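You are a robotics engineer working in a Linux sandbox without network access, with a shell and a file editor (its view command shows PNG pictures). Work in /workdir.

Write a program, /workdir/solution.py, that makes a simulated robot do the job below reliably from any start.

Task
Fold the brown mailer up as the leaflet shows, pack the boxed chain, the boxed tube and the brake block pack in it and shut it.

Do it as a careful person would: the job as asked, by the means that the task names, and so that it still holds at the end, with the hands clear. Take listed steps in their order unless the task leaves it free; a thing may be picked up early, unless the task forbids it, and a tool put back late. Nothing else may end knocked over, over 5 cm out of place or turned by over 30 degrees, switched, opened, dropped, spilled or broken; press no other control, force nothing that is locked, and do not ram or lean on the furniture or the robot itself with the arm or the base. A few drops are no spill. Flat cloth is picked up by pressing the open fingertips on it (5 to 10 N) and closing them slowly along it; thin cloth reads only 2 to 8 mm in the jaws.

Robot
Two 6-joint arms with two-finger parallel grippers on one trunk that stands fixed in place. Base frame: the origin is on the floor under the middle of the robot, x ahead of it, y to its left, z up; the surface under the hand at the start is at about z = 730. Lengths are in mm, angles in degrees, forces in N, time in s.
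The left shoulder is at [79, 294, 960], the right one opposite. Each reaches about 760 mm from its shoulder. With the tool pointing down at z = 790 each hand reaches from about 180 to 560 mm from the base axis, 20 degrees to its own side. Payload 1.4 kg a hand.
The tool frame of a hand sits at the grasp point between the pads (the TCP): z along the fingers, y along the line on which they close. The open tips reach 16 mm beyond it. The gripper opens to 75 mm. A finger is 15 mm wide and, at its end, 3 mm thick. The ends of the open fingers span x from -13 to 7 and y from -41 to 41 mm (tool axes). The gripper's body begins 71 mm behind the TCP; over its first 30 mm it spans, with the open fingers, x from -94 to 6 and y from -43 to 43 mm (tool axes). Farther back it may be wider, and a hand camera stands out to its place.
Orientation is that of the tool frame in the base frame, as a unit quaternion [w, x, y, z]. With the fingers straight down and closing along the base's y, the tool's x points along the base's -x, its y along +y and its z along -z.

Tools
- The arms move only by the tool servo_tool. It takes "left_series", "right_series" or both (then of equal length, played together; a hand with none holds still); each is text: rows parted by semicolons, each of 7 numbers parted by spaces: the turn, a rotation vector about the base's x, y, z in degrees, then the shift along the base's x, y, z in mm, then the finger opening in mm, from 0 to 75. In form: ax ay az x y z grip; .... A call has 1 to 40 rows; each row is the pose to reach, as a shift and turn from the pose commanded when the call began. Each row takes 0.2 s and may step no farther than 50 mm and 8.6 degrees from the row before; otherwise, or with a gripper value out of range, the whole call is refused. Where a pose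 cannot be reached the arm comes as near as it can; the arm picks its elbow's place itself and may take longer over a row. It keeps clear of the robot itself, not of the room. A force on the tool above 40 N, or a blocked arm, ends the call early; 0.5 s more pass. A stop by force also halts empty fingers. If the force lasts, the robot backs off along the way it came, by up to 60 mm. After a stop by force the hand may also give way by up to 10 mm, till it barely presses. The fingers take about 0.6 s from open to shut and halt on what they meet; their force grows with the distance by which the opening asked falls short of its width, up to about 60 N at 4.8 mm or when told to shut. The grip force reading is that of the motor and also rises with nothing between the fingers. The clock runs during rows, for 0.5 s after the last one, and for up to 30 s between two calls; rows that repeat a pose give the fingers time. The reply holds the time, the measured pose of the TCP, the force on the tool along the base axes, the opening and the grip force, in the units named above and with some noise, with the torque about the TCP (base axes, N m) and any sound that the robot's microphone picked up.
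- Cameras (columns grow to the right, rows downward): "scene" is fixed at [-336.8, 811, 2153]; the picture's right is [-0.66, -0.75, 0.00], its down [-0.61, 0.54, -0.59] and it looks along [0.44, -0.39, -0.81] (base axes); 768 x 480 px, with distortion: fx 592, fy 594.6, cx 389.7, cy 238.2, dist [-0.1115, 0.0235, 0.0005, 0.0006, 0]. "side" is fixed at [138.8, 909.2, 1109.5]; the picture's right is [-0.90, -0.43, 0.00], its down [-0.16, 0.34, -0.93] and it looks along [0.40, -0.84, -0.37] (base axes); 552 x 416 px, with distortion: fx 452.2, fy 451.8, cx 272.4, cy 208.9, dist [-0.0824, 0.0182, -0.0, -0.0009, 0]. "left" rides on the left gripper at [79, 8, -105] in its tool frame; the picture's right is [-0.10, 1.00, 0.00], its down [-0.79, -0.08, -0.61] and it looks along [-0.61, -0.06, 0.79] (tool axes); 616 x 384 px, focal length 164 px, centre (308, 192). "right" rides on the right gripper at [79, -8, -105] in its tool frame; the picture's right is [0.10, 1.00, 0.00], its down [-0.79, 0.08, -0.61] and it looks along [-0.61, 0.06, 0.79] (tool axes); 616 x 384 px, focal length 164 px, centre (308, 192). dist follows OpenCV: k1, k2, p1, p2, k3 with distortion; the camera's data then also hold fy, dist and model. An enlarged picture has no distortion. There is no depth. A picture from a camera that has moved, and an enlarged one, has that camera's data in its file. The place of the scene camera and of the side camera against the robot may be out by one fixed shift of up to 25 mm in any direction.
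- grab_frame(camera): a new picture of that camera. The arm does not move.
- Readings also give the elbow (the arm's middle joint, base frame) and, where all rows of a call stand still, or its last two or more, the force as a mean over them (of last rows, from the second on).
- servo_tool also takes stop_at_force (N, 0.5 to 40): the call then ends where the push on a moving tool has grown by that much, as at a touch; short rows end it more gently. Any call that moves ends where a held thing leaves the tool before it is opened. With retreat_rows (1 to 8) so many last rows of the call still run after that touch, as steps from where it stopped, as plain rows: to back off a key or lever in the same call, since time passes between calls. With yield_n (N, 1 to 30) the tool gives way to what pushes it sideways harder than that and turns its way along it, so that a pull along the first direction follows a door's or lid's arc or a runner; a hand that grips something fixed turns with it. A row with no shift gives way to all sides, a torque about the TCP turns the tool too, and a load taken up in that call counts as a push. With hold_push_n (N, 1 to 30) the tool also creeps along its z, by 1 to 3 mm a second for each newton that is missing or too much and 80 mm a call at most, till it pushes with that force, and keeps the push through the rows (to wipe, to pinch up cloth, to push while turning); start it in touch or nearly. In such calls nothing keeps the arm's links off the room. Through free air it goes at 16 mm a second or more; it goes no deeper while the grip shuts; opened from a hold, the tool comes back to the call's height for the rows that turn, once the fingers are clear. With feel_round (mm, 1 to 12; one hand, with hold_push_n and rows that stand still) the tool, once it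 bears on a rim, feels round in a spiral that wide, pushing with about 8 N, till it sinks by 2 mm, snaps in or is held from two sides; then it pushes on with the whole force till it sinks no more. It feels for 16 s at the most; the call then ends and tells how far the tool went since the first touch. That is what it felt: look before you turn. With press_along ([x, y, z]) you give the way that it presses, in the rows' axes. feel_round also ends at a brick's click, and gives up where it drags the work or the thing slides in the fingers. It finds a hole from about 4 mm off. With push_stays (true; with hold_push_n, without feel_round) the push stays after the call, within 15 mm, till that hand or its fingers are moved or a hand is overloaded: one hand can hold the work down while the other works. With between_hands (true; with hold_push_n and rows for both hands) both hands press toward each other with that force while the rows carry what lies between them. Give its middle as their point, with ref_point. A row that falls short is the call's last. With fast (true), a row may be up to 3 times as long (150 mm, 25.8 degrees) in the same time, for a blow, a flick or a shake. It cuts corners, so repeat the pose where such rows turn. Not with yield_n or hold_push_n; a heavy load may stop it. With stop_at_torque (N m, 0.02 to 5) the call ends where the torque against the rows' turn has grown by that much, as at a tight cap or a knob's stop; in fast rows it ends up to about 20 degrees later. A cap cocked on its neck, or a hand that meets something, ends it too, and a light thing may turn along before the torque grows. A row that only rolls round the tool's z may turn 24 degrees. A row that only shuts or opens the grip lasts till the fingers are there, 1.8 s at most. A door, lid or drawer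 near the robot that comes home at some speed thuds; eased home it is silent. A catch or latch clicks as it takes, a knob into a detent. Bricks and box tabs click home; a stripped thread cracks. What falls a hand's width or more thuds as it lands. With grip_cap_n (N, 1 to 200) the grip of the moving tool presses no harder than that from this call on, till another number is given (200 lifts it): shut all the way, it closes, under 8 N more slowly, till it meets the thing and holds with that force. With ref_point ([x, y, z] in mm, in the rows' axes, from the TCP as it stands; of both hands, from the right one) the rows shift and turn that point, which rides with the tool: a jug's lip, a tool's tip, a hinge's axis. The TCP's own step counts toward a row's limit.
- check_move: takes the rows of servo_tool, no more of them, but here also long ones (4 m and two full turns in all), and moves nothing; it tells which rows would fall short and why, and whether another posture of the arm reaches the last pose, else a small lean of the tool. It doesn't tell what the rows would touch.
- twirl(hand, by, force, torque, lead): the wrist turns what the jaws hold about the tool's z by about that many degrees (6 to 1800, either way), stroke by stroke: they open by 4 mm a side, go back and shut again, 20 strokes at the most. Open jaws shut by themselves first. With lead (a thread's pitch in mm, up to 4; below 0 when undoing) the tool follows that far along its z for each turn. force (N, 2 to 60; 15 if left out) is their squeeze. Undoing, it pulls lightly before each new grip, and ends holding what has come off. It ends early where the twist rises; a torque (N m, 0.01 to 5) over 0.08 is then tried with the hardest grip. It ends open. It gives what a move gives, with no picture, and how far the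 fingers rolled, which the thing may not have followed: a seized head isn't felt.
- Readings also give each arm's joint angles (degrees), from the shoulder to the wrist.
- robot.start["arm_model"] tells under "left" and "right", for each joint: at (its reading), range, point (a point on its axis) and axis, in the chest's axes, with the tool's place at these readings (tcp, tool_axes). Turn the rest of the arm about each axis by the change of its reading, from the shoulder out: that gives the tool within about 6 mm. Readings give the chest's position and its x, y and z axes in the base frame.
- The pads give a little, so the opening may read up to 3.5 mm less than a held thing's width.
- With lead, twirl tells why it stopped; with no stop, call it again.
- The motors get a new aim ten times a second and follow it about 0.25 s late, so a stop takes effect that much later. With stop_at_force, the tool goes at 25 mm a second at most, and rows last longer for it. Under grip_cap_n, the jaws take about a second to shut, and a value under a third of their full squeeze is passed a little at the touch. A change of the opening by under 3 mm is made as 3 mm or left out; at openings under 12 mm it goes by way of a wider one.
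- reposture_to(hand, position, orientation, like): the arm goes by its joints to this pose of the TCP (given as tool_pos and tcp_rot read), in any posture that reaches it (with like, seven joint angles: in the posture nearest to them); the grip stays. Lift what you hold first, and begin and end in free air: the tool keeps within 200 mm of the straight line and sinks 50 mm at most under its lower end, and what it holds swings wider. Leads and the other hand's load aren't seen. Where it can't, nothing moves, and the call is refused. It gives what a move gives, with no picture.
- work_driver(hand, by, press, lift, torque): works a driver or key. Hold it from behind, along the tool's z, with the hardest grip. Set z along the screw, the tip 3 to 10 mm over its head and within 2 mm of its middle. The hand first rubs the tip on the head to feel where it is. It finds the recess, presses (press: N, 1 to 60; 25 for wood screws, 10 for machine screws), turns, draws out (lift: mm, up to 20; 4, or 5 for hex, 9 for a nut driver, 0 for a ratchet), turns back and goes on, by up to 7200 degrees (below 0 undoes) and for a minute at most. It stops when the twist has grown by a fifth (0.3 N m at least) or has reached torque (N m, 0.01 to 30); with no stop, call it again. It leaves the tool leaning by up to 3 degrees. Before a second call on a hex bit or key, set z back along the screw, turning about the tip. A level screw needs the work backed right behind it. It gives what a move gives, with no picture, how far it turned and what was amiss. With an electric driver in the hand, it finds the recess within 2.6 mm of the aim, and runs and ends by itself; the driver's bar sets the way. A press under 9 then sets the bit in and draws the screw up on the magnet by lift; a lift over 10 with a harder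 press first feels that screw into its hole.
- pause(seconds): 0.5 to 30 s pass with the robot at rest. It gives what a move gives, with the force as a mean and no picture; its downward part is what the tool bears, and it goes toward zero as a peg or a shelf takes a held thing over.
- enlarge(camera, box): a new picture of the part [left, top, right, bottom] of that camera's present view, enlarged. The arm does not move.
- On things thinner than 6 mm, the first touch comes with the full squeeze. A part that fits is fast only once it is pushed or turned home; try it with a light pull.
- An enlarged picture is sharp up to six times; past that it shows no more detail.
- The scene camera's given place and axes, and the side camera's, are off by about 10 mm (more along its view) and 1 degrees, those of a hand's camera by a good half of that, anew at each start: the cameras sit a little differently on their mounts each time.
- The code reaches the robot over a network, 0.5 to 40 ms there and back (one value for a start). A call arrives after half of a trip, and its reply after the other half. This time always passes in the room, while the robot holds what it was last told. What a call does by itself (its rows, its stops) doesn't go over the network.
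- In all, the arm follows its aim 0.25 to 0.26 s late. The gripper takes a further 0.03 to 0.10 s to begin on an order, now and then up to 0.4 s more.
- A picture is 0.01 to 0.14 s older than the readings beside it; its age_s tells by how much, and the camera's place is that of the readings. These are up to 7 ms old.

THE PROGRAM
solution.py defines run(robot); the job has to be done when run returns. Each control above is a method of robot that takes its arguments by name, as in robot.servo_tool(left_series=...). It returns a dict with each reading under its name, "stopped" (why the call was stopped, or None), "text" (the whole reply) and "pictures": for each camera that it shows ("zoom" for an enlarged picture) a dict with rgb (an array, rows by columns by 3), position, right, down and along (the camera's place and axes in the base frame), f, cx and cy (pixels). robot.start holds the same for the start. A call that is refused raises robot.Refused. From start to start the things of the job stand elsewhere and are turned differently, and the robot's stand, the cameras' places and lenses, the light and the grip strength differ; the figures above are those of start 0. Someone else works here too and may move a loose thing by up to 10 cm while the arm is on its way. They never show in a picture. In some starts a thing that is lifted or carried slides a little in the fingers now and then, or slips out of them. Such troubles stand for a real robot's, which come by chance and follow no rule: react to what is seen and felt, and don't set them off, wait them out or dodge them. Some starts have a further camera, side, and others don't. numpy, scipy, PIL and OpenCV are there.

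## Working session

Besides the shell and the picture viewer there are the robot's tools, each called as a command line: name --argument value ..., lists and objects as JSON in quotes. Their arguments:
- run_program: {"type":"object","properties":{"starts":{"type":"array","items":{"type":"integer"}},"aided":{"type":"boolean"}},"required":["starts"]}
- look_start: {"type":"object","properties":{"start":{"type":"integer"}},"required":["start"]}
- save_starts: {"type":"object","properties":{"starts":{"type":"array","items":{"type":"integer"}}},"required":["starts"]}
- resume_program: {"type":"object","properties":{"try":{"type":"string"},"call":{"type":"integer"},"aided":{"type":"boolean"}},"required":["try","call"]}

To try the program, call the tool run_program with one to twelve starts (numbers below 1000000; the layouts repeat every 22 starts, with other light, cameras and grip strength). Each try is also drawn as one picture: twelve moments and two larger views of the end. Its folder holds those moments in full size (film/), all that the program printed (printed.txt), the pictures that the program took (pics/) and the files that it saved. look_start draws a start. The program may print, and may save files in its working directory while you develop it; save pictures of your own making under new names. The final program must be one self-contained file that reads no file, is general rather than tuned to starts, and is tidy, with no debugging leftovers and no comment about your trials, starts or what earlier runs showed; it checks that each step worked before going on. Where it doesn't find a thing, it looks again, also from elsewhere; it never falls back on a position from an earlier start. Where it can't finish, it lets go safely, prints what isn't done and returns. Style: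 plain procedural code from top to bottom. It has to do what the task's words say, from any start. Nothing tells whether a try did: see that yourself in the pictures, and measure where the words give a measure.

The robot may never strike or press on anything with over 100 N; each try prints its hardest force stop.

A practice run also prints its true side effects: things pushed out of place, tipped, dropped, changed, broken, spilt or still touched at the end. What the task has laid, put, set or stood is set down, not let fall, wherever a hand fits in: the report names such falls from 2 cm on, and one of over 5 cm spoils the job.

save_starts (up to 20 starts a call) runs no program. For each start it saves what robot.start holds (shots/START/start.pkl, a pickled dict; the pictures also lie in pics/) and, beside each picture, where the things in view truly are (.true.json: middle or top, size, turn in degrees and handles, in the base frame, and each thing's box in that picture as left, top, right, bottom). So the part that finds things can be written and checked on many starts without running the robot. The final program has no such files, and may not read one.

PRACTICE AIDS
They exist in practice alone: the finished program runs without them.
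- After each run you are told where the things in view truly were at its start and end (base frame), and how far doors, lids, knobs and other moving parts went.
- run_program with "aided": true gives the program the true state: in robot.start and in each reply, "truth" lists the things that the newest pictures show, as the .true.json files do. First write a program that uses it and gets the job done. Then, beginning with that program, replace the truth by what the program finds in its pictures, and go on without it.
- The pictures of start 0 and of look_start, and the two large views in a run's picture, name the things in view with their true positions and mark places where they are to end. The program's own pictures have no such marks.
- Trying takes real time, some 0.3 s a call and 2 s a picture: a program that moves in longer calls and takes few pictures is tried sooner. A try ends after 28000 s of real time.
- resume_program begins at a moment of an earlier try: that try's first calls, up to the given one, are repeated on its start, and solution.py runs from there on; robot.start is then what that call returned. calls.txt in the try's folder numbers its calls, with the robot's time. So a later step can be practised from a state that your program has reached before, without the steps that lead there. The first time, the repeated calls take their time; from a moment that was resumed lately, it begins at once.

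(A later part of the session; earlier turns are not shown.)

View /workdir/v/a.png

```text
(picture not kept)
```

```bash
cd /workdir && cat src/e_look.py; cat src/z_dev.py; cat tools/build.py
```

```text
# ---------------------------------------------------------------- looking round
MAP_X, MAP_Y = np.arange(150, 800, 5.0), np.arange(-150, 650, 5.0)
FROM_ABOVE = [(0, -10, 160, 10), (0, 0, 210, 20)]
AT_FRONT_EDGE = [(0, -100, 150, 15), (0, -70, 160, 12), (0, -40, 170, 10)]
FROM_FRONT = [(0, -45, 185, 5), (-20, -50, 180, 18, 0, -20), (20, -50, 200, 12, 0, 20)]
AT_LID = [(0, -35, 235, 16), (-15, -45, 225, 20, 0, -15)]
INTO_BOX = [(0, -20, 125, 22), (0, -5, 110, 28), (0, -30, 130, 30)]


def over(u, v, z, tilt=0.0, lean=0.0, roll=0.0):
    """A pose at the mailer with the camera toward its front, the hand tilted to the front and leaning to its right."""
    R = turn([0, 1, 0], lean) @ turn([1, 0, 0], tilt) @ turn(UP, roll) @ axes(-UP, [0, -1, 0])
    return box_frame() @ frame([u, v, z], R)


def facing(hand, point, distance, tilt=0.0, lean=0.0, roll=0.0):
    """A pose in reach whose camera looks at the point, from about this far and from the side of the arm's foot."""
    foot = S[hand]["chain"]["knots"][0]
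    outward = unit((point - foot) * [1, 1, 0])
    R = axes(UP, outward) @ turn([0, 1, 0], -tilt) @ turn([1, 0, 0], lean) @ turn(UP, roll) @ DOWN
    tip = point - R @ (vec(79, 0, -121) + distance * vec(-0.22, 0, 0.975))
    tip[2] = max(tip[2], TABLE + 85)
    easy = vec(*(foot + (310 + 2.5 * tilt) * outward)[:2], min(tip[2], TABLE + 230))
    poses = [frame(tip + k * (easy - tip), R) for k in np.linspace(0, 1, 21)]
    return poses[np.argmax(np.minimum(motors(hand, poses)[1], 12))]


def look(hand, views=FROM_ABOVE, folds=None, drift=(6, 6, 3)):
    """Find the mailer anew, and the given folds between their bounds, from the first view that shows them."""
    folds, grip = folds or {}, 0 if fold("back wall") > 45 else 75
    middle = apply(box_frame(), [0, 30, 20])
    for view in [*views, None, None, *views[:1], None]:
        T = over(*view) if view else facing(hand, middle, 380, np.random.uniform(5, 25), 0, np.random.uniform(-30, 30))
        if motors(hand, T)[1] < 2 or clearance([T], grip) < 10:
            continue
        travel(hand, T, 100, grip, rest=2)
        picture, before = photo(hand), box_frame()[:3, 3]
        loosen("box", drift)
        if not fit_mailer(picture, ~lines_of(folds), 108 if view else 144):
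            continue
        for name, bounds in folds.items():
            scan_fold(picture, name, *bounds)
        if np.linalg.norm(box_frame()[:3, 3] - before) < 35 and (not folds or fit_mailer(picture)):
            return picture
    raise RuntimeError("the mailer is not to be seen")


def glance(hand, T, grip):
    """Touch up the estimates from one view, on the way to the next hold."""
    if np.linalg.norm((aim(hand) - T)[:3, 3]) > 130:
        travel(hand, T, 150, grip, rest=2)
    else:
        move(hand, [T], grip=grip, rest=2)
    loosen("box", (4, 4, 2))
    picture = photo(hand)
    fit_mailer(picture, True, 36, 10)
    return picture


def calibrate(hand):
    """Learn an arm's errors from views of the flat blank."""
    fits = []
    for i, view in enumerate([(330, 15, 0, 0), (240, 0, 0, 0), (240, 5, 0, 80), (250, 5, 33, 0), (240, 5, 0, -80),
                              (250, 5, -33, 0), (260, 42, 0, 0), (240, 25, 0, 40), (230, 25, 0, -40)]):
        travel(hand, facing(hand, apply(box_frame(), [0, 30, 0]), *view), 85, 75, rest=2)
        fits.append(fit_mailer(photo(hand)))
        if i and not S[hand].get("tips seen"):
            S[hand]["tips seen"] = see_fingertips(hand)
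    if sum(fits) < 5 or not S[hand]["tips seen"]:
        raise RuntimeError(f"the {hand} camera does not show the blank and the fingers well")


def map_table(pictures):
    """Where the table's near edge runs, and how far each place on the table is from the things that stand on it."""
    grid = np.stack(np.meshgrid(MAP_X, MAP_Y, [TABLE], indexing="ij"), -1)[:, :, 0]
    foreign = np.zeros(grid.shape[:2], bool)
    for picture in pictures:
        brown, green = brown_parts(picture)[:160], picture["rgb"][:160, :, 1]
        brown &= green > 0.55 * np.median(green[brown])
        rest = cv2.morphologyEx((~brown).astype(np.float32), cv2.MORPH_OPEN, np.ones((3, 3)))
        foreign |= sample(rest, project(picture, camera(picture), grid)) > 0.5
    S["edge"] = np.median((foreign * MAP_X[:, None])[MAP_X < 420][:, (MAP_Y > 100) & (MAP_Y < 450)].max(0))
    foreign[MAP_X < S["edge"] + 25] = False
    foreign = cv2.morphologyEx(foreign.astype(np.uint8), cv2.MORPH_CLOSE, np.ones((1, 31))) > 0
    S["free"] = 5 * cv2.distanceTransform((~foreign).astype(np.uint8), cv2.DIST_L2, 5)


def free_space(points):
    """The least distance from these points to the things on the table."""
    i, j = (np.searchsorted(axis[:-1], np.asarray(points)[..., k]) for k, axis in enumerate((MAP_X, MAP_Y)))
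    return S["free"][i, j].min()


def survey():
    """Find the blank, learn both arms' errors from it, and map the table."""
    expect("box", [410, 150, -90], [100, 100, 50])
    park(RIGHT)
    pictures = []
    for x, tilt in ((290, -5), (400, 38)):
        travel(LEFT, frame([x, 190, TABLE + 240], turn([0, 1, 0], -tilt) @ DOWN), 190, 75, rest=2)
        pictures.append(photo(LEFT, [0, 0, 616, 384]))
    if not any(fit_mailer(picture, True, 252, 180) for picture in pictures):
        look(LEFT, [], drift=(100, 100, 50))
    calibrate(LEFT)
    park(LEFT)
    calibrate(RIGHT)
    park(RIGHT)
    map_table(pictures)


# ---------------------------------------------------------------- dev helpers
import pickle, time, traceback, sys, warnings
from PIL import Image
warnings.simplefilter('ignore')
np.set_printoptions(precision=1, suppress=True, linewidth=200)
DEV = dict(n=0, calls=[], truth={}, t0=time.time(), simt=0, base=0, said={}, merits=[], k=0, states={})
L, R = HANDS
ab = lambda k: ''.join(w[0] for w in k.split()).upper() if k != 'lid' else 'LID'
I_ = lambda a: ','.join(str(round(x)) for x in a)
ncall = lambda: DEV['base'] + len(DEV['calls'])


def log(*a, file='log.txt'):
    for name in {file, 'trace.txt'}:
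        with open(name, "a") as f: f.write(f"[{ncall()} {DEV['simt']:.0f}s] " + ' '.join(map(str, a)) + '\n')


def print(*a): log('PRINT', *a)


def remember():
    DEV['states'][ncall()] = pickle.dumps((ncall(), {k: v for k, v in S.items() if k not in ('robot', 'free')}))


def where():
    names = [f.name for f in traceback.extract_stack() if f.filename.endswith('solution.py')]
    return '>'.join([n for n in names if n not in ('run', 'main', 'call', 'where', 'play', 'send', 'inj_send', 'inj_release', 'move', '<lambda>', 'work_fold', 'went_well', 'insist', 'fit_mailer', 'wrapped', '<genexpr>')][-2:])


def st(t, h=L, file='log.txt'):
    M = box_frame(); T = inv(M) @ pose(h); now = angles().split(); old = DEV['said']; key = lambda a: a.split('=')[0] if '=' in a else 'M'
    new = [a for a in now if old.get(key(a)) != a]; old.update({key(a): a for a in now})
    log(t, h[0], '@' + I_(T[:3, 3]), 'z' + I_(np.degrees(np.arcsin(T[:2, 2]))), 'F' + I_(S[h]['force'] @ M[:3, :3]), f"w{S[h]['width']} g{S[h]['squeeze']:.0f}", *new, file=file)


class Spy:
    def __init__(self, robot):
        self.r = robot; self.start = robot.start; self.Refused = robot.Refused
        self.keep("start", {}, robot.start); DEV['calls'].clear()
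        DEV['cams'] = dict(robot.start.get('pictures', {}))
    def keep(self, name, kw, r):
        for t in r.get("truth", []): DEV["truth"][t["name"].replace("brown mailer ", "")] = dict(t, call=len(DEV['calls']) + 1)
        DEV['simt'] = r.get('time', DEV['simt'])
        DEV['last'] = r
        DEV["calls"].append((name, kw, {k: v for k, v in r.items() if k not in ("pictures", "text")}))
        if r.get('stopped'): log('STOPPED', where(), r['stopped'])
        for k in r:
            if not (k.startswith(('left_', 'right_', 'chest')) or 'joints allow' in k or k in ('stopped', 'text', 'time', 'truth', 'pictures', 'taken', 'arm_model', 'stops so far') or k.startswith('stopped in')) and name not in ('check_move', 'enlarge', 'start', 'grab_frame'): log('NOTE', k, r[k])
    def __getattr__(self, name):
        def call(**kw):
            remember()
            r = getattr(self.r, name)(**kw); self.keep(name, kw, r)
            if name in ('servo_tool', 'pause'):
                DEV['hand'] = R if 'right_series' in kw else L if 'left_series' in kw else DEV.get('hand', L)
                c = S['clicks']; note(r); S['clicks'] = c; st(where(), DEV['hand'], 'trace.txt')
            return r
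        return call


def dev_proj(p, X):
    d = np.array(X) - p['position']
    x = d @ p['right'] / (d @ p['along']); y = d @ p['down'] / (d @ p['along'])
    k = p.get('dist', [0] * 5); r2 = x * x + y * y; s = 1 + k[0] * r2 + k[1] * r2 * r2
    return np.array([p['cx'] + p['f'] * x * s, p['cy'] + p.get('fy', p['f']) * y * s]), d @ p['along']


def snap(name, X=(0, 0, 40), half=150, cam='side'):
    if cam not in DEV['cams']:
        DEV['cams'][cam] = S['robot'].grab_frame(camera=cam)['pictures'][cam]
    p = DEV['cams'][cam]; c, d = dev_proj(p, apply(box_frame(), X)); H, W = p['rgb'].shape[:2]
    h = min(half * p['f'] / d, H / 2 - 1); w = h * W / H
    c = np.clip(c, [w, h], [W - w, H - h])
    z = S['robot'].enlarge(camera=cam, box=[int(c[0] - w), int(c[1] - h), int(c[0] + w), int(c[1] + h)])
    Image.fromarray(z['pictures']['zoom']['rgb']).save(f"s{DEV['n']:02d}_{name}.png"); DEV['n'] += 1


def true_box():
    m = DEV['truth']['brown mailer']
    return frame([m['centre'][0], m['centre'][1], TABLE], turn(UP, m['yaw']))


def angles():
    n = len(DEV['calls']); m = DEV['truth'].get('brown mailer')
    if not m: return ''
    return f"M{m['centre'][0]:.0f},{m['centre'][1]:.0f},{m['yaw']:.0f}{',t%d' % m['tilt'] if m.get('tilt') else ''}{'' if m['call']>=n else '?'} " + ' '.join(f"{ab(k)}={t['now']:.0f}" for k, t in sorted(DEV['truth'].items()) if 'now' in t and t['call'] >= n and (abs(t['now']) > 1.5 or ab(k) in DEV['said']))


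def dev_merit(p, im, x, w, m, inner=merit):
    v = inner(p, im, x, w, m); DEV['merits'].append(f'{m.sum():.0f}/{len(m)}:{v:.2f}'); return v
merit = dev_merit


def dev_fit(p, *a, inner=fit_mailer):
    x0, d0 = S['x'].copy(), S['doubt'].copy(); DEV['merits'].clear(); ok = inner(p, *a); T = DEV['truth']; n = len(DEV['calls'])
    if not p.get('kept'):
        p['kept'] = 1; q = dict(p, rgb=cv2.imencode('.png', p['rgb'])[1])
        pickle.dump(dict(p=q, x=x0, doubt=d0, truth=T, chain=S[p['hand']]['chain'], call=n, args=a), open(f"look{ncall():04d}.pkl", 'wb'))
    m = T.get('brown mailer'); err = S['x'][30:33] - ([*m['centre'][:2], m['yaw']] if m else 0); err[2] = (err[2] + 180) % 360 - 180
    changed = [f"{ab(k)}={fold(k):.0f}" for k, v in zip(FOLDS, DEV.get('folds', np.zeros(16))) if abs(fold(k) - v) > 1.5]; DEV['folds'] = S['x'][33:49].copy()
    bad = [f"!{ab(k)}{fold(k):.0f}/{T[k]['now']:.0f}" for k in FOLDS if k in T and T[k]['call'] >= n - 1 and abs(T[k]['now'] - fold(k)) > 5]
    log('fit', where().replace('>dev_fit', ''), p['hand'][0], 'ok' if ok else 'FAILED', *DEV['merits'], ('err' if m else 'at') + I_(err), *changed, *bad)
    return ok
fit_mailer = dev_fit


def mark(name):
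    log('MARK', name, 'real', round(time.time() - DEV['t0']), angles())
    pickle.dump((ncall(), {k: v for k, v in S.items() if k != 'robot'}), open(f'mark_{name}.pkl', 'wb'))


def resume(robot):
    import base64, zlib
    n, state = pickle.loads(zlib.decompress(base64.b64decode(RESUME)))
    S.clear(); S.update(state); upgrade(); S['robot'] = robot; DEV['base'] = n; c = S['clicks']; note(robot.start); S['clicks'] = c


def overlay(picture, x=None):
    x = S['x'] if x is None else x
    im = picture['rgb'].astype(np.float32); im = np.clip(im * 150 / np.median(im[:200, :, 0]), 0, 255).astype(np.uint8)
    C = camera(picture, x); X = line_points(x, LINE_ENDS); hid = hidden(X.mean(1), C[:3, 3], panel_frames(x))
    for p in project(picture, C, X)[~hid]:
        if abs(p).max() > 3000: continue
        a, b = p[0] * .75 + p[1] * .25, p[0] * .25 + p[1] * .75
        cv2.line(im, tuple((a * 16).round().astype(int).tolist()), tuple((b * 16).round().astype(int).tolist()), (0, 255, 255), 1, cv2.LINE_AA, 4)
    return im


def main(robot):
    resume(robot) if RESUME_AT else begin(robot)
    for name in STAGES.split(','):
        globals()[name](); mark(name)
        if name == 'survey':
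            log('edge', S['edge'], S['x'][:15], S['x'][15:30]); Image.fromarray(np.clip(S['free'][::-1, ::-1] * 3, 0, 255).astype(np.uint8)).save('map.png')


def run(robot):
    spy = Spy(robot)
    try:
        main(spy)
    except Exception:
        log('FAIL ' + ' | '.join(l.strip() for l in traceback.format_exc().splitlines()[5:] if not set(l) <= set(' ~^') and 'File' not in l)[-400:])
    finally:
        pickle.dump(DEV['calls'], open('calls.pkl', 'wb'))
        remember(); pickle.dump((DEV['states'], S.get('free')), open('states.pkl', 'wb'))
        log('real time', round(time.time() - DEV['t0']))


def handsnap(hand, name, box=(231, 125, 385, 221)):
    Image.fromarray(photo(hand, list(box))['rgb'][::-1, ::-1]).save(f"s{DEV['n']:02d}_{name}.png"); DEV['n'] += 1


def dev_spot(p, name, inner=spot_carton):
    ok = inner(p, name); t = DEV['truth'].get(name); n = len(DEV['calls'])
    if 'robot' in S and hasattr(S['robot'], 'keep'):
        if not p.get('kept'):
            p['kept'] = 1; pickle.dump(dict(p=dict(p, rgb=cv2.imencode('.png', p['rgb'])[1]), x=S['x'], doubt=S['doubt'], truth=DEV['truth'], chain=S[R]['chain'], call=n), open(f"look{ncall():04d}.pkl", 'wb'))
        txt = ''
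        if ok:
            T = S[name][0]; txt = ('in' + I_(in_mailer(name).mean(0)[:2]) if inside(name) else 'at' + I_(T[:3, 3])) + (' SIDE' if S[name][1][2] > S[name][1][1] else '')
            if t and t['call'] >= n - 1:
                txt += ' err' + I_(corners(*S[name]).mean(0) - t['centre']) + f",{(rotvec(T[:3, :3])[2] - t['yaw'] + 90) % 180 - 90:.0f}"
                if inside(name): txt += ' true' + I_(apply(inv(true_box()), t['centre'])[:2])
        log('spot', name.split()[-1], txt if ok else 'FAILED')
    return ok
spot_carton = dev_spot


def after():
    park(L); wait(5); log('END', angles())


def upgrade():
    S.setdefault('tipped', False)
    for h in HANDS:
        c = S[h]['chain']; c["twist"] = [frame(p) @ np.pad(np.cross(np.eye(3), unit(a)), (0, 1)) @ frame(-p) for p, a in zip(c["point"], c["axis"])]
import sys,glob,base64,zlib,pickle
parts=sorted(glob.glob('/workdir/src/*.py'))+[a for a in sys.argv[1:] if a.endswith('.py')]
txt='\n\n'.join(open(p).read() for p in parts)
res=None
for a in sys.argv[1:]:
    if '=' in a: txt+='\n'+a+'\n'
    elif ':' in a:
        run,name=a.split(':'); run,_,st=run.partition('_'); d=glob.glob(f'/workdir/runs/{int(run):03d}_start{st or "*"}')[0]
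        if name.isdigit():
            states,free=pickle.load(open(f'{d}/states.pkl','rb')); n,s=pickle.loads(states[int(name)]); s['free']=free; b=pickle.dumps((n,s))
        else: b=open(f'{d}/mark_{name}.pkl','rb').read()
        res=name
        txt+='\nRESUME=%r\n'%base64.b64encode(zlib.compress(b))
        print('resume',d.split('/')[-1],pickle.loads(b)[0])
    elif not a.endswith('.py'): txt+='\nSTAGES=%r\n'%a
txt+='\nRESUME_AT=%r\n'%res
open('/workdir/solution.py','w').write(txt)
compile(txt,'solution.py','exec')
```

```bash
cd /workdir && cat src/d_see.py; python3 tools/build.py survey,crease_front,crease_sides,to_work_place,stand_walls,join_walls,pack
```

```text
# ---------------------------------------------------------------- seeing with the hands' cameras
WIDE = [98, 0, 518, 262]
APEX = vec(6.0, 2.0, 0.0)


def told_camera(picture):
    R = np.column_stack([picture["right"], picture["down"], picture["along"]])
    return frame(picture["position"], Rotation.from_matrix(R).as_matrix())


def photo(hand, box=WIDE):
    picture = dict(S["robot"].enlarge(camera=hand, box=box)["pictures"]["zoom"])
    q = S[hand]["joints"]
    picture.update(hand=hand, joints=q, width=S[hand]["width"],
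                   mount=inv(forward(S[hand]["chain"], q)[0]) @ told_camera(picture))
    return picture


def mount(picture, x):
    error = x[PART[picture["hand"]]]
    return frame(error[6:9]) @ picture["mount"] @ frame(0, from_rotvec(error[9:12]))


def camera(picture, x=None):
    x = S["x"] if x is None else x
    slack = x[PART["play"]]
    return real(picture["hand"], picture["joints"], x) @ frame(slack[:3], from_rotvec(slack[3:])) @ mount(picture, x)


def project(picture, C, points):
    local = apply(inv(C), points)
    return picture["f"] * local[..., :2] / np.maximum(local[..., 2:], 1.0) + [picture["cx"] - 0.5, picture["cy"] - 0.5]


def sample(image, pixels):
    grid = pixels.astype(np.float32).reshape(-1, pixels.shape[-2], 2)
    values = cv2.remap(image, grid[..., 0], grid[..., 1], cv2.INTER_LINEAR, borderValue=[np.nan] * 4)
    return values.reshape(pixels.shape[:-1] + image.shape[2:])


def root(doubt):
    """Columns that span the doubt, each one standard deviation long."""
    size, ways = np.linalg.eigh(doubt)
    return ways[:, size > 1e-6] * np.sqrt(size[size > 1e-6])


def see_fingertips(hand):
    """Learn how the camera sits on its mount from where the open fingers' ends show."""
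    picture = photo(hand, [231, 125, 385, 221])
    red, _, blue = cv2.split(cv2.GaussianBlur(picture["rgb"].astype(np.float32), (0, 0), 0.8))
    grey = cv2.blur(red - blue, (3, 3)) < 0.62 * np.median((red - blue)[:200])
    dark = (grey & (red < (np.percentile(red[-60:], 10) + np.median(red[:200])) / 2)).astype(np.uint8)
    labels = cv2.connectedComponents(cv2.morphologyEx(dark, cv2.MORPH_OPEN, np.ones((7, 7))))[1]
    tips = np.array([(APEX + [0, picture["width"] / 2, 0]) * [1, s, 1] for s in (-1, 1)])
    expected = project(picture, mount(picture, S["x"]), tips)
    across = unit(expected[1] - expected[0])
    seen = []
    for corner in (labels[-50:, :110], labels[-50:, -110:]):
        if not corner.any():
            return False
        pixels = np.argwhere(labels == np.bincount(corner[corner > 0]).argmax())[:, ::-1]
        height = pixels @ [across[1], -across[0]]
        end = pixels[height > height.max() - 5].mean(0)
        seen.append(end + 2.5 * vec(across[1], -across[0]))
    L = root(S["doubt"])
    fit = least_squares(lambda z: np.r_[(project(picture, mount(picture, S["x"] + L @ z), tips) - seen).ravel(), z],
                        np.zeros(L.shape[1]))
    if fit.cost > 12:
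        return False
    S.update(x=S["x"] + L @ fit.x, doubt=L @ np.linalg.inv(fit.jac.T @ fit.jac) @ L.T)
    return True


def brown_parts(picture):
    """Where a picture shows card or wood."""
    r, g, b = np.moveaxis(cv2.blur(np.log(picture["rgb"].astype(np.float32) + 4), (3, 3)), 2, 0)
    brown = (r - b > 0.2) & (r - b < 1.15) & (r - g > 0.02) & (r - g < 0.55)
    if brown.any():
        brown &= (g > np.median(g[brown]) - 0.95) & (g - b > 0.55 * np.percentile((g - b)[brown], 75))
    return brown | (r > 5.53) & (g - b > 0.08) & (g - b < 0.5)


def finger_shadow(picture, x):
    """Where the hand's own fingers stand in its picture."""
    covered = np.zeros(picture["rgb"].shape[:2], np.uint8)
    for s in (-1, 1):
        corners = [(px, s * (picture["width"] / 2 + py), pz) for pz, back, thick in ((2, -8, 5), (-45, -47, 17))
                   for px in (7, back) for py in (-1.5, thick)]
        pixels = project(picture, mount(picture, x), np.array(corners))
        cv2.fillConvexPoly(covered, cv2.convexHull(pixels.round().astype(np.int32)), 1)
    return covered > 0


def card_image(picture):
    """Brightness and redness, as logarithms; blank where a wide patch is neither card nor wood."""
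    logs = np.log(picture["rgb"].astype(np.float32) + 4)
    foreign = cv2.morphologyEx((~brown_parts(picture)).astype(np.uint8), cv2.MORPH_OPEN, np.ones((9, 9)))
    image = np.dstack([logs[..., 1], 3 * cv2.blur(logs[..., 0] - logs[..., 1], (3, 3))])
    image[(cv2.erode(foreign, np.ones((11, 11))) > 0) | finger_shadow(picture, S["x"])] = np.nan
    return image


def line_points(x, flat):
    F = np.array(list(panel_frames(x).values()))[LINE_PANEL]
    return np.einsum("nij,n...j->n...i", F[:, :3, :3], flat) + F[:, None, :3, 3]


def line_middles(picture, x):
    return project(picture, camera(picture, x), line_points(x, LINE_ENDS).mean(1))


def card_sides(x, eye):
    """For the lines on the mailer's outline, as the eye sees it, the side on which the card lies; 0 for the rest."""
    ends, frames = line_points(x, LINE_ENDS) - eye, panel_frames(x)
    aside = np.cross(ends[:, 1], ends[:, 0])
    aside *= 6 / np.linalg.norm(aside, axis=1, keepdims=True)
    return sum(s * hidden(eye + 9 * (ends.mean(1) + s * aside), eye, frames) for s in (1, -1))


def line_peaks(picture, image, x, reach, wanted):
    """For each line in view, the likeliest places across it (pixels from where x has it) and how clear they are."""
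    C, middle = camera(picture, x), LINE_ENDS.mean(1, keepdims=True)
    points = line_points(x, np.concatenate([LINE_ENDS, middle, middle + LINE_OUT[:, None]], 1))
    pixels = project(picture, C, points)
    along = pixels[:, 1] - pixels[:, 0]
    length = np.linalg.norm(along, axis=1)
    normal = along[:, ::-1] * [1, -1] / np.maximum(length, 1e-6)[:, None]
    depth = apply(inv(C), points[:, 2])[:, 2]
    bent = np.abs(np.r_[0, x[PART["folds"]]])[LINE_PANEL] > 25
    band = (LINE_KIND == SLOT) | (LINE_KIND == CREASE) & ~bent
    scale = np.where(band, np.abs(((pixels[:, 3] - pixels[:, 2]) * normal).sum(1)), picture["f"] / np.maximum(depth, 1))
    covered = hidden(points[:, :2].reshape(-1, 3), C[:3, 3], panel_frames(x)).reshape(-1, 2).any(1)
    sight = C[:3, 3] - points[:, 2]
    face = ((points[:, 3] - points[:, 2]) * sight).sum(1) / np.linalg.norm(sight, axis=1)
    unclear = band & (np.abs(middle[:, 0, 0]) > 150) | (LINE_KIND == FLUTES) & ((face * scale < 0.9) | (length < 18))
    use = np.flatnonzero(wanted & ~covered & ~unclear & (depth > 40) & (scale > 0.3) & (length > 2)
                         & ~np.isnan(sample(image, pixels[:, :3])).any((1, 2)))
    if not len(use):
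        return None
    band, scale = band[use], scale[use]
    step = np.where(band, 0.6 * scale, 0.6)
    offsets = step[:, None] * np.arange(-reach - 10, reach + 11)
    grid = (pixels[use, 0, None, None] + np.linspace(0, 1, 16)[:, None, None] * along[use, None, None]
            + offsets[:, None, :, None] * normal[use, None, None])
    strips = sample(image, grid)
    profile = strips.mean(1)
    stripes = gaussian_filter1d(np.median(np.abs(strips[:, 2:] - strips[:, :-2])[..., 0], 1), 2, 1, truncate=2.5)
    shade = profile[..., 0] - np.ma.masked_invalid(profile[..., 0]).mean(1, keepdims=True).filled(0)
    ridge = gaussian_filter1d(shade, 3.5, 1, order=2, truncate=3.5)
    edge = np.linalg.norm(gaussian_filter1d(profile, 1.3, 1, order=1, truncate=3), axis=-1)
    side = card_sides(x, C[:3, 3])[use, None]
    lighter, redder = side * np.moveaxis(gaussian_filter1d(profile, 6, 1, order=1, truncate=2), -1, 0)
    edge *= np.where((side == 0) | (lighter > 0.015), 1, np.nan_to_num(redder / 0.002, nan=1).clip(0.01, 1))
    kind = LINE_KIND[use, None]
    response = np.nan_to_num(np.select([kind == FLUTES, kind == SLOT, band[:, None]],
                                       [stripes / 0.1, ridge / 0.0048, ridge / 0.0012], edge / 0.012))
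    before, here, after = response[:, :-2], response[:, 1:-1], response[:, 2:]
    peaks = np.where((here > before) & (here >= after) & (here > 0) & (before * after != 0), here, 0)
    places = offsets[:, 1:-1] + step[:, None] * 0.5 * (before - after) / np.minimum(before - 2 * here + after, -1e-6)
    best = np.argsort(-peaks, 1)[:, :6]
    clear = np.take_along_axis(peaks, best, 1) ** 3
    noise = np.hypot(0.4, scale * np.where((LINE_KIND[use] == CREASE) & ~band, 1.3, 0.45))
    return use, normal[use], np.take_along_axis(places, best, 1).clip(-999, 999), clear / (1 + clear), noise


def best_match(A, z0, places, clear, noise, tries, blur):
    """The parameters that put the most lines on peaks; lines move by A per unit of the parameters."""
    z = z0 + np.random.default_rng(0).normal(size=(tries, len(z0))) * np.linspace(0, 1.3, tries)[:, None]
    sway = np.linalg.norm(A, axis=1)
    for share in [*np.geomspace(blur, 0.02, 12), 0, 0, 0]:
        spread = np.hypot(noise, share * sway)
        miss = places - ((z - z0) @ A.T)[..., None]
        like = clear * np.exp(-0.5 * (miss / spread[:, None]) ** 2)
        total = like.sum(-1) + 1e-12
        weight = total / (total + 0.1) / spread ** 2
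        goal = (like * places).sum(-1) / total + A @ z0
        normal = A.T * weight[:, None] @ A + np.eye(len(z0))
        z = np.linalg.solve(normal, ((weight * goal) @ A)[..., None])[..., 0]
    best = np.argmax(np.log(total + 0.1).sum(1) - 0.5 * (z ** 2).sum(1))
    return z[best], normal[best], total[best] / (total[best] + 0.1)


def line_sway(picture, x, L):
    """How far each line's middle moves in the picture for each column of L."""
    now = line_middles(picture, x)
    return np.stack([(line_middles(picture, x + 0.01 * column) - now) / 0.01 for column in L.T], -1)


def fit_lines(picture, image, x, doubt, wanted):
    """The estimates and their doubt, brought into line with a picture, and how well each line in view matched."""
    L = root(doubt)
    z = np.zeros(L.shape[1])
    for reach, tries, blur in ((55, 120, 0.4), (20, 1, 0.1), (8, 1, 0.03)):
        found = line_peaks(picture, image, x + L @ z, reach, wanted)
        if found is None:
            return x, doubt, np.zeros(1)
        use, normal, places, clear, noise = found
        A = np.einsum("nik,ni->nk", line_sway(picture, x + L @ z, L)[use], normal)
        z, sure, matched = best_match(A, z, places, clear, noise, tries, blur)
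    return x + L @ z, L @ np.linalg.inv(sure) @ L.T, matched


def outline_scores(picture, image, x, wanted, shifts, yaw, gap):
    """For each shift of the mailer, how plainly each piece of its outline parts the redder card from the wood."""
    C = camera(picture, x)
    outward = line_points(x, LINE_ENDS + LINE_OUT[:, None]) - line_points(x, LINE_ENDS)
    rims = (LINE_KIND == EDGE) & (outward[:, 0, 2] > 0.7)
    sides = card_sides(x, C[:3, 3]) * (LINE_ENDS[:, 0, 2] > 1) * (wanted & ~rims)
    ends = apply(box_frame(x) @ frame(0, turn(UP, yaw)) @ inv(box_frame(x)), line_points(x, LINE_ENDS)[sides != 0])
    pixels = project(picture, C, ends + np.reshape(shifts, (-1, 1, 1, 3)))
    scale = gap * sides[sides != 0] / np.linalg.norm(ends[:, 1] - ends[:, 0], axis=1)
    inward = (pixels[:, :, 1] - pixels[:, :, 0])[..., ::-1] * [1, -1] * scale[:, None]
    smooth = cv2.blur(np.nan_to_num(image, nan=1e4), (5, 5))
    smooth[smooth > 9] = np.nan
    inner, outer = (sample(smooth, pixels.mean(2) + s * inward) for s in (1, -1))
    lighter, redder = np.moveaxis(inner - outer, -1, 0)
    shaded = (lighter > 0.12) & (redder < 0.04)  # wood in shade is as red as card
    return np.where(shaded, np.nan, np.tanh(redder / 0.05))


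def search_mailer(picture, image, wanted, reach, swing):
    """Estimates and doubt that put the mailer's outline where the picture best shows it, within these bounds."""
    steps = np.arange(-reach, reach + 1, 12.0)
    shifts = np.array([(a, b, 0) for a in steps for b in steps if np.hypot(a, b) < reach + 8])
    yaws = np.arange(-swing, swing + 1, 5.0)
    scores = np.array([np.nansum(outline_scores(picture, image, S["x"], wanted, shifts, yaw, 13) - 0.3, 1)
                       for yaw in yaws])
    i, j = np.unravel_index(scores.argmax(), scores.shape)
    found, doubt = S["x"].copy(), S["doubt"].copy()
    found[PART["box"]] += [*shifts[j, :2], yaws[i]]
    ahead = apply(inv(camera(picture)), line_points(found, LINE_ENDS).mean(1))
    use = ahead[:, 2] > 0.5 * np.linalg.norm(ahead, axis=1)
    x = S["x"]
    if S[picture["hand"]]["seen"] or not S[other(picture["hand"])]["seen"]:
        x = found
        doubt[PART["box"], PART["box"]] += np.diag([60.0, 60.0, 15.0]) ** 2
    L = root(doubt)
    goal = line_middles(picture, found)
    fit = least_squares(lambda z: np.r_[(line_middles(picture, x + L @ z) - goal)[use].ravel() / 70, z],
                        np.zeros(L.shape[1]), max_nfev=4)
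    return x + L @ fit.x, L @ np.linalg.inv(fit.jac.T @ fit.jac) @ L.T


def merit(picture, image, x, wanted, matched):
    """Above 0 where enough lines match, and the outline runs between card and wood."""
    outline = outline_scores(picture, image, x, wanted, np.zeros(3), 0, 7)
    parted = (np.nansum(outline) + 2) / (np.isfinite(outline).sum() + 3)
    return min(matched.sum() / (len(matched) + 6) - 0.45, parted - 0.5)


def fit_mailer(picture, wanted=True, reach=108, swing=30):
    """Bring the estimates into line with a picture, searching wider if need be; tells whether they fit."""
    expect("play", 0, [0.8, 0.8, 0.6, 0.25, 0.25, 0.2])
    image, fits = card_image(picture), []
    for wide in (False, True):
        start = search_mailer(picture, image, wanted, reach, swing) if wide else (S["x"], S["doubt"])
        x, doubt, matched = fit_lines(picture, image, *start, wanted)
        fits.append((merit(picture, image, x, wanted, matched) - 0.05 * wide, x, doubt))
        if fits[0][0] > 0.17 and S[picture["hand"]]["seen"]:
            break
    best, x, doubt = max(fits, key=lambda fit: fit[0])
    if best > 0:
        S.update(x=x, doubt=doubt)
        S[picture["hand"]]["seen"] = True
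    return best > 0


def lines_of(names):
    """Which lines lie on these panels or on those that hang on them."""
    family = set(names)
    for name, (parent, *_) in PANELS.items():
        if parent in family:
            family.add(name)
    return np.array([name in family for name in PANELS])[LINE_PANEL]


def likeliest_fold(picture, name, low, high):
    """Of a fold's angles between these, the one that the picture bears out best."""
    image, x, wanted = card_image(picture), S["x"].copy(), lines_of([name])

    def score(angle):
        x[PART["folds"].start + FOLDS.index(name)] = angle
        found = line_peaks(picture, image, x, 8, wanted)
        if found is None:
            return 0
        use, _, places, clear, noise = found
        matched = (clear * np.exp(-0.5 * (places / (noise[:, None] + 1)) ** 2)).max(1)
        return np.where(LINE_KIND[use] == FLUTES, 2 * matched - 1, matched - 0.3).sum()

    return max(np.arange(low, high + 1, 2.0), key=lambda angle: score(angle) - 0.01 * abs(angle - fold(name)))


def scan_fold(picture, name, low, high):
    expect(name, likeliest_fold(picture, name, low, high), 3)
```

run_program --starts '[169,173]' --aided true

```text
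start 169: the program ran to its end; ended at 795 s after 387 calls; force stops 0; side effects: none; picture: runs/125_start169/film.png
truly, at the start (base frame, mm): brown mailer middle [417.0, 172.0, 731.0], turned -120.0 degrees; boxed chain middle [375.0, -252.0, 749.0], turned -27.0 degrees; brown mailer inside top [420.0, 170.0, 733.0], turned -120.0 degrees; boxed tube middle [414.0, -180.0, 755.0], turned -30.0 degrees; brake block pack middle [338.0, -319.0, 748.0], turned -28.0 degrees; brown mailer right front ear middle [280.0, 112.0, 731.0], turned to -0.0 degrees (shut 90.0, open 0.0); brown mailer right wall top middle [335.0, 31.0, 731.0], turned to 0.0 degrees (shut 90.0, open 0.0); brown mailer right inner wall middle [318.0, 3.0, 731.0], turned to 0.0 degrees (shut 90.0, open 0.0); brown mailer right outer wall middle [352.0, 61.0, 731.0], turned to -0.0 degrees (shut 90.0, open 0.0); brown mailer front wall middle [339.0, 217.0, 731.0], turned to 0.0 degrees (shut 90.0, open 0.0); brown mailer right back ear middle [432.0, 23.0, 731.0], turned to 0.0 degrees (shut 90.0, open 0.0); bicycle spares board middle [376.0, -250.0, 734.0], turned -28.0 degrees; brown mailer back wall middle [494.0, 128.0, 731.0], turned to -0.0 degrees (shut 90.0, open 0.0); brown mailer right lid wing middle [516.0, -12.0, 731.0], turned to 0.0 degrees (shut 90.0, open 0.0); brown mailer left front ear middle [401.0, 321.0, 731.0], turned to -0.0 degrees (shut 90.0, open 0.0); brown mailer left outer wall middle [481.0, 284.0, 731.0], turned to -0.0 degrees (shut 90.0, open 0.0)
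truly, at the end (base frame, mm): brown mailer middle [383.0, 139.0, 731.0], turned -60.0 degrees; boxed chain middle [386.0, 141.0, 743.0], turned 30.0 degrees; brown mailer inside top [386.0, 141.0, 733.0], turned -60.0 degrees; boxed tube middle [412.0, 91.0, 749.0], turned 29.0 degrees; brake block pack middle [361.0, 192.0, 742.0], turned 30.0 degrees; brown mailer left lid wing middle [380.0, 263.0, 851.0], turned to 1.2 degrees (shut 90.0, open 0.0); brown mailer left wall top middle [336.0, 222.0, 793.0], turned to 80.5 degrees (shut 90.0, open 0.0); brown mailer left outer wall middle [334.0, 225.0, 762.0], turned to 89.6 degrees (shut 90.0, open 0.0); brown mailer left back ear middle [364.0, 238.0, 761.0], turned to 89.5 degrees (shut 90.0, open 0.0); bicycle spares board middle [376.0, -250.0, 734.0], turned -28.0 degrees; brown mailer left inner wall middle [338.0, 218.0, 764.0], turned to 98.7 degrees (shut 90.0, open 0.0); brown mailer left front ear middle [307.0, 205.0, 761.0], turned to 89.5 degrees (shut 90.0, open 0.0); brown mailer tuck flap middle [434.0, 168.0, 934.0], turned to 0.0 degrees (shut 90.0, open 0.0); brown mailer lid middle [434.0, 168.0, 850.0], turned to -0.0 degrees (shut 90.0, open 0.0); brown mailer back wall middle [434.0, 168.0, 762.0], turned to 90.0 degrees (shut 90.0, open 0.0); brown mailer front wall middle [331.0, 110.0, 762.0], turned to 89.2 degrees (shut 90.0, open 0.0)
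truly, parts that move: brown mailer right front ear turns from 90 (shut) to 0 (open) degrees: -0 at the start, -0.1 to 150.6 on the way, 89.5 at the end; brown mailer right wall top turns from 90 (shut) to 0 (open) degrees: 0 at the start, 0 to 99.5 on the way, 82.5 at the end; brown mailer right inner wall turns from 90 (shut) to 0 (open) degrees: 0 at the start, 0 to 98.3 on the way, 96.8 at the end; brown mailer right outer wall turns from 90 (shut) to 0 (open) degrees: -0 at the start, -0 to 90.4 on the way, 89.6 at the end; brown mailer front wall turns from 90 (shut) to 0 (open) degrees: 0 at the start, 0 to 127.4 on the way, 89.2 at the end; brown mailer right back ear turns from 90 (shut) to 0 (open) degrees: 0 at the start, 0 to 155.4 on the way, 89.5 at the end; brown mailer back wall turns from 90 (shut) to 0 (open) degrees: -0 at the start, -0.1 to 90.2 on the way, 90 at the end; brown mailer right lid wing turns from 90 (shut) to 0 (open) degrees: 0 at the start, 0 to 1.3 on the way, 1.2 at the end

start 173: the program ran to its end; ended at 783 s after 399 calls; force stops 0; side effects: none; picture: runs/125_start173/film.png
truly, at the start (base frame, mm): brown mailer middle [419.0, 173.0, 731.0], turned 159.0 degrees; boxed chain middle [324.0, -197.0, 749.0], turned 80.0 degrees; brown mailer inside top [418.0, 169.0, 733.0], turned 159.0 degrees; boxed tube middle [244.0, -182.0, 755.0], turned 77.0 degrees; brake block pack middle [399.0, -212.0, 748.0], turned 79.0 degrees; brown mailer right back ear middle [275.0, 134.0, 731.0], turned to 0.0 degrees (shut 90.0, open 0.0); brown mailer back wall middle [387.0, 89.0, 731.0], turned to -0.0 degrees (shut 90.0, open 0.0); brown mailer right outer wall middle [299.0, 220.0, 731.0], turned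 to -0.0 degrees (shut 90.0, open 0.0); brown mailer right lid wing middle [253.0, 46.0, 731.0], turned to 0.0 degrees (shut 90.0, open 0.0); brown mailer right wall top middle [267.0, 232.0, 731.0], turned to 0.0 degrees (shut 90.0, open 0.0); brown mailer tuck flap middle [325.0, -71.0, 731.0], turned to -0.0 degrees (shut 90.0, open 0.0); bicycle spares board middle [322.0, -197.0, 734.0], turned 79.0 degrees; brown mailer lid middle [355.0, 7.0, 731.0], turned to -0.0 degrees (shut 90.0, open 0.0); brown mailer right inner wall middle [236.0, 244.0, 731.0], turned to 0.0 degrees (shut 90.0, open 0.0); brown mailer right front ear middle [338.0, 299.0, 731.0], turned to -0.0 degrees (shut 90.0, open 0.0); brown mailer front wall middle [452.0, 256.0, 731.0], turned to 0.0 degrees (shut 90.0, open 0.0)
truly, at the end (base frame, mm): brown mailer middle [414.0, 112.0, 731.0], turned -73.0 degrees; boxed chain middle [415.0, 115.0, 743.0], turned 18.0 degrees; brown mailer inside top [418.0, 113.0, 733.0], turned -73.0 degrees; boxed tube middle [431.0, 60.0, 749.0], turned 17.0 degrees; brake block pack middle [401.0, 168.0, 742.0], turned 17.0 degrees; brown mailer left lid wing middle [439.0, 234.0, 851.0], turned to 1.3 degrees (shut 90.0, open 0.0); brown mailer left wall top middle [386.0, 203.0, 793.0], turned to 81.3 degrees (shut 90.0, open 0.0); brown mailer left outer wall middle [385.0, 206.0, 762.0], turned to 89.6 degrees (shut 90.0, open 0.0); brown mailer left front ear middle [354.0, 193.0, 761.0], turned to 89.5 degrees (shut 90.0, open 0.0); brown mailer left inner wall middle [387.0, 199.0, 764.0], turned to 97.9 degrees (shut 90.0, open 0.0); brown mailer left back ear middle [417.0, 213.0, 761.0], turned to 89.5 degrees (shut 90.0, open 0.0); bicycle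 spares board middle [322.0, -197.0, 734.0], turned 79.0 degrees; brown mailer tuck flap middle [473.0, 130.0, 934.0], turned to 0.1 degrees (shut 90.0, open 0.0); brown mailer lid middle [472.0, 130.0, 850.0], turned to 0.2 degrees (shut 90.0, open 0.0); brown mailer front wall middle [358.0, 94.0, 762.0], turned to 89.1 degrees (shut 90.0, open 0.0); brown mailer back wall middle [471.0, 130.0, 762.0], turned to 89.1 degrees (shut 90.0, open 0.0)
truly, parts that move: brown mailer right back ear turns from 90 (shut) to 0 (open) degrees: 0 at the start, 0 to 153.3 on the way, 89.5 at the end; brown mailer back wall turns from 90 (shut) to 0 (open) degrees: -0 at the start, -0.1 to 89.1 on the way, 89.1 at the end; brown mailer right outer wall turns from 90 (shut) to 0 (open) degrees: -0 at the start, -0 to 90.4 on the way, 89.6 at the end; brown mailer right lid wing turns from 90 (shut) to 0 (open) degrees: 0 at the start, 0 to 1.3 on the way, 1.2 at the end; brown mailer right wall top turns from 90 (shut) to 0 (open) degrees: 0 at the start, 0 to 99.2 on the way, 81.3 at the end; brown mailer tuck flap turns from 90 (shut) to 0 (open) degrees: -0 at the start, -0 to 0.1 on the way, 0.1 at the end; brown mailer lid turns from 90 (shut) to 0 (open) degrees: -0 at the start, -0 to 0.5 on the way, 0.2 at the end; brown mailer right inner wall turns from 90 (shut) to 0 (open) degrees: 0 at the start, 0 to 103.8 on the way, 98 at the end
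```

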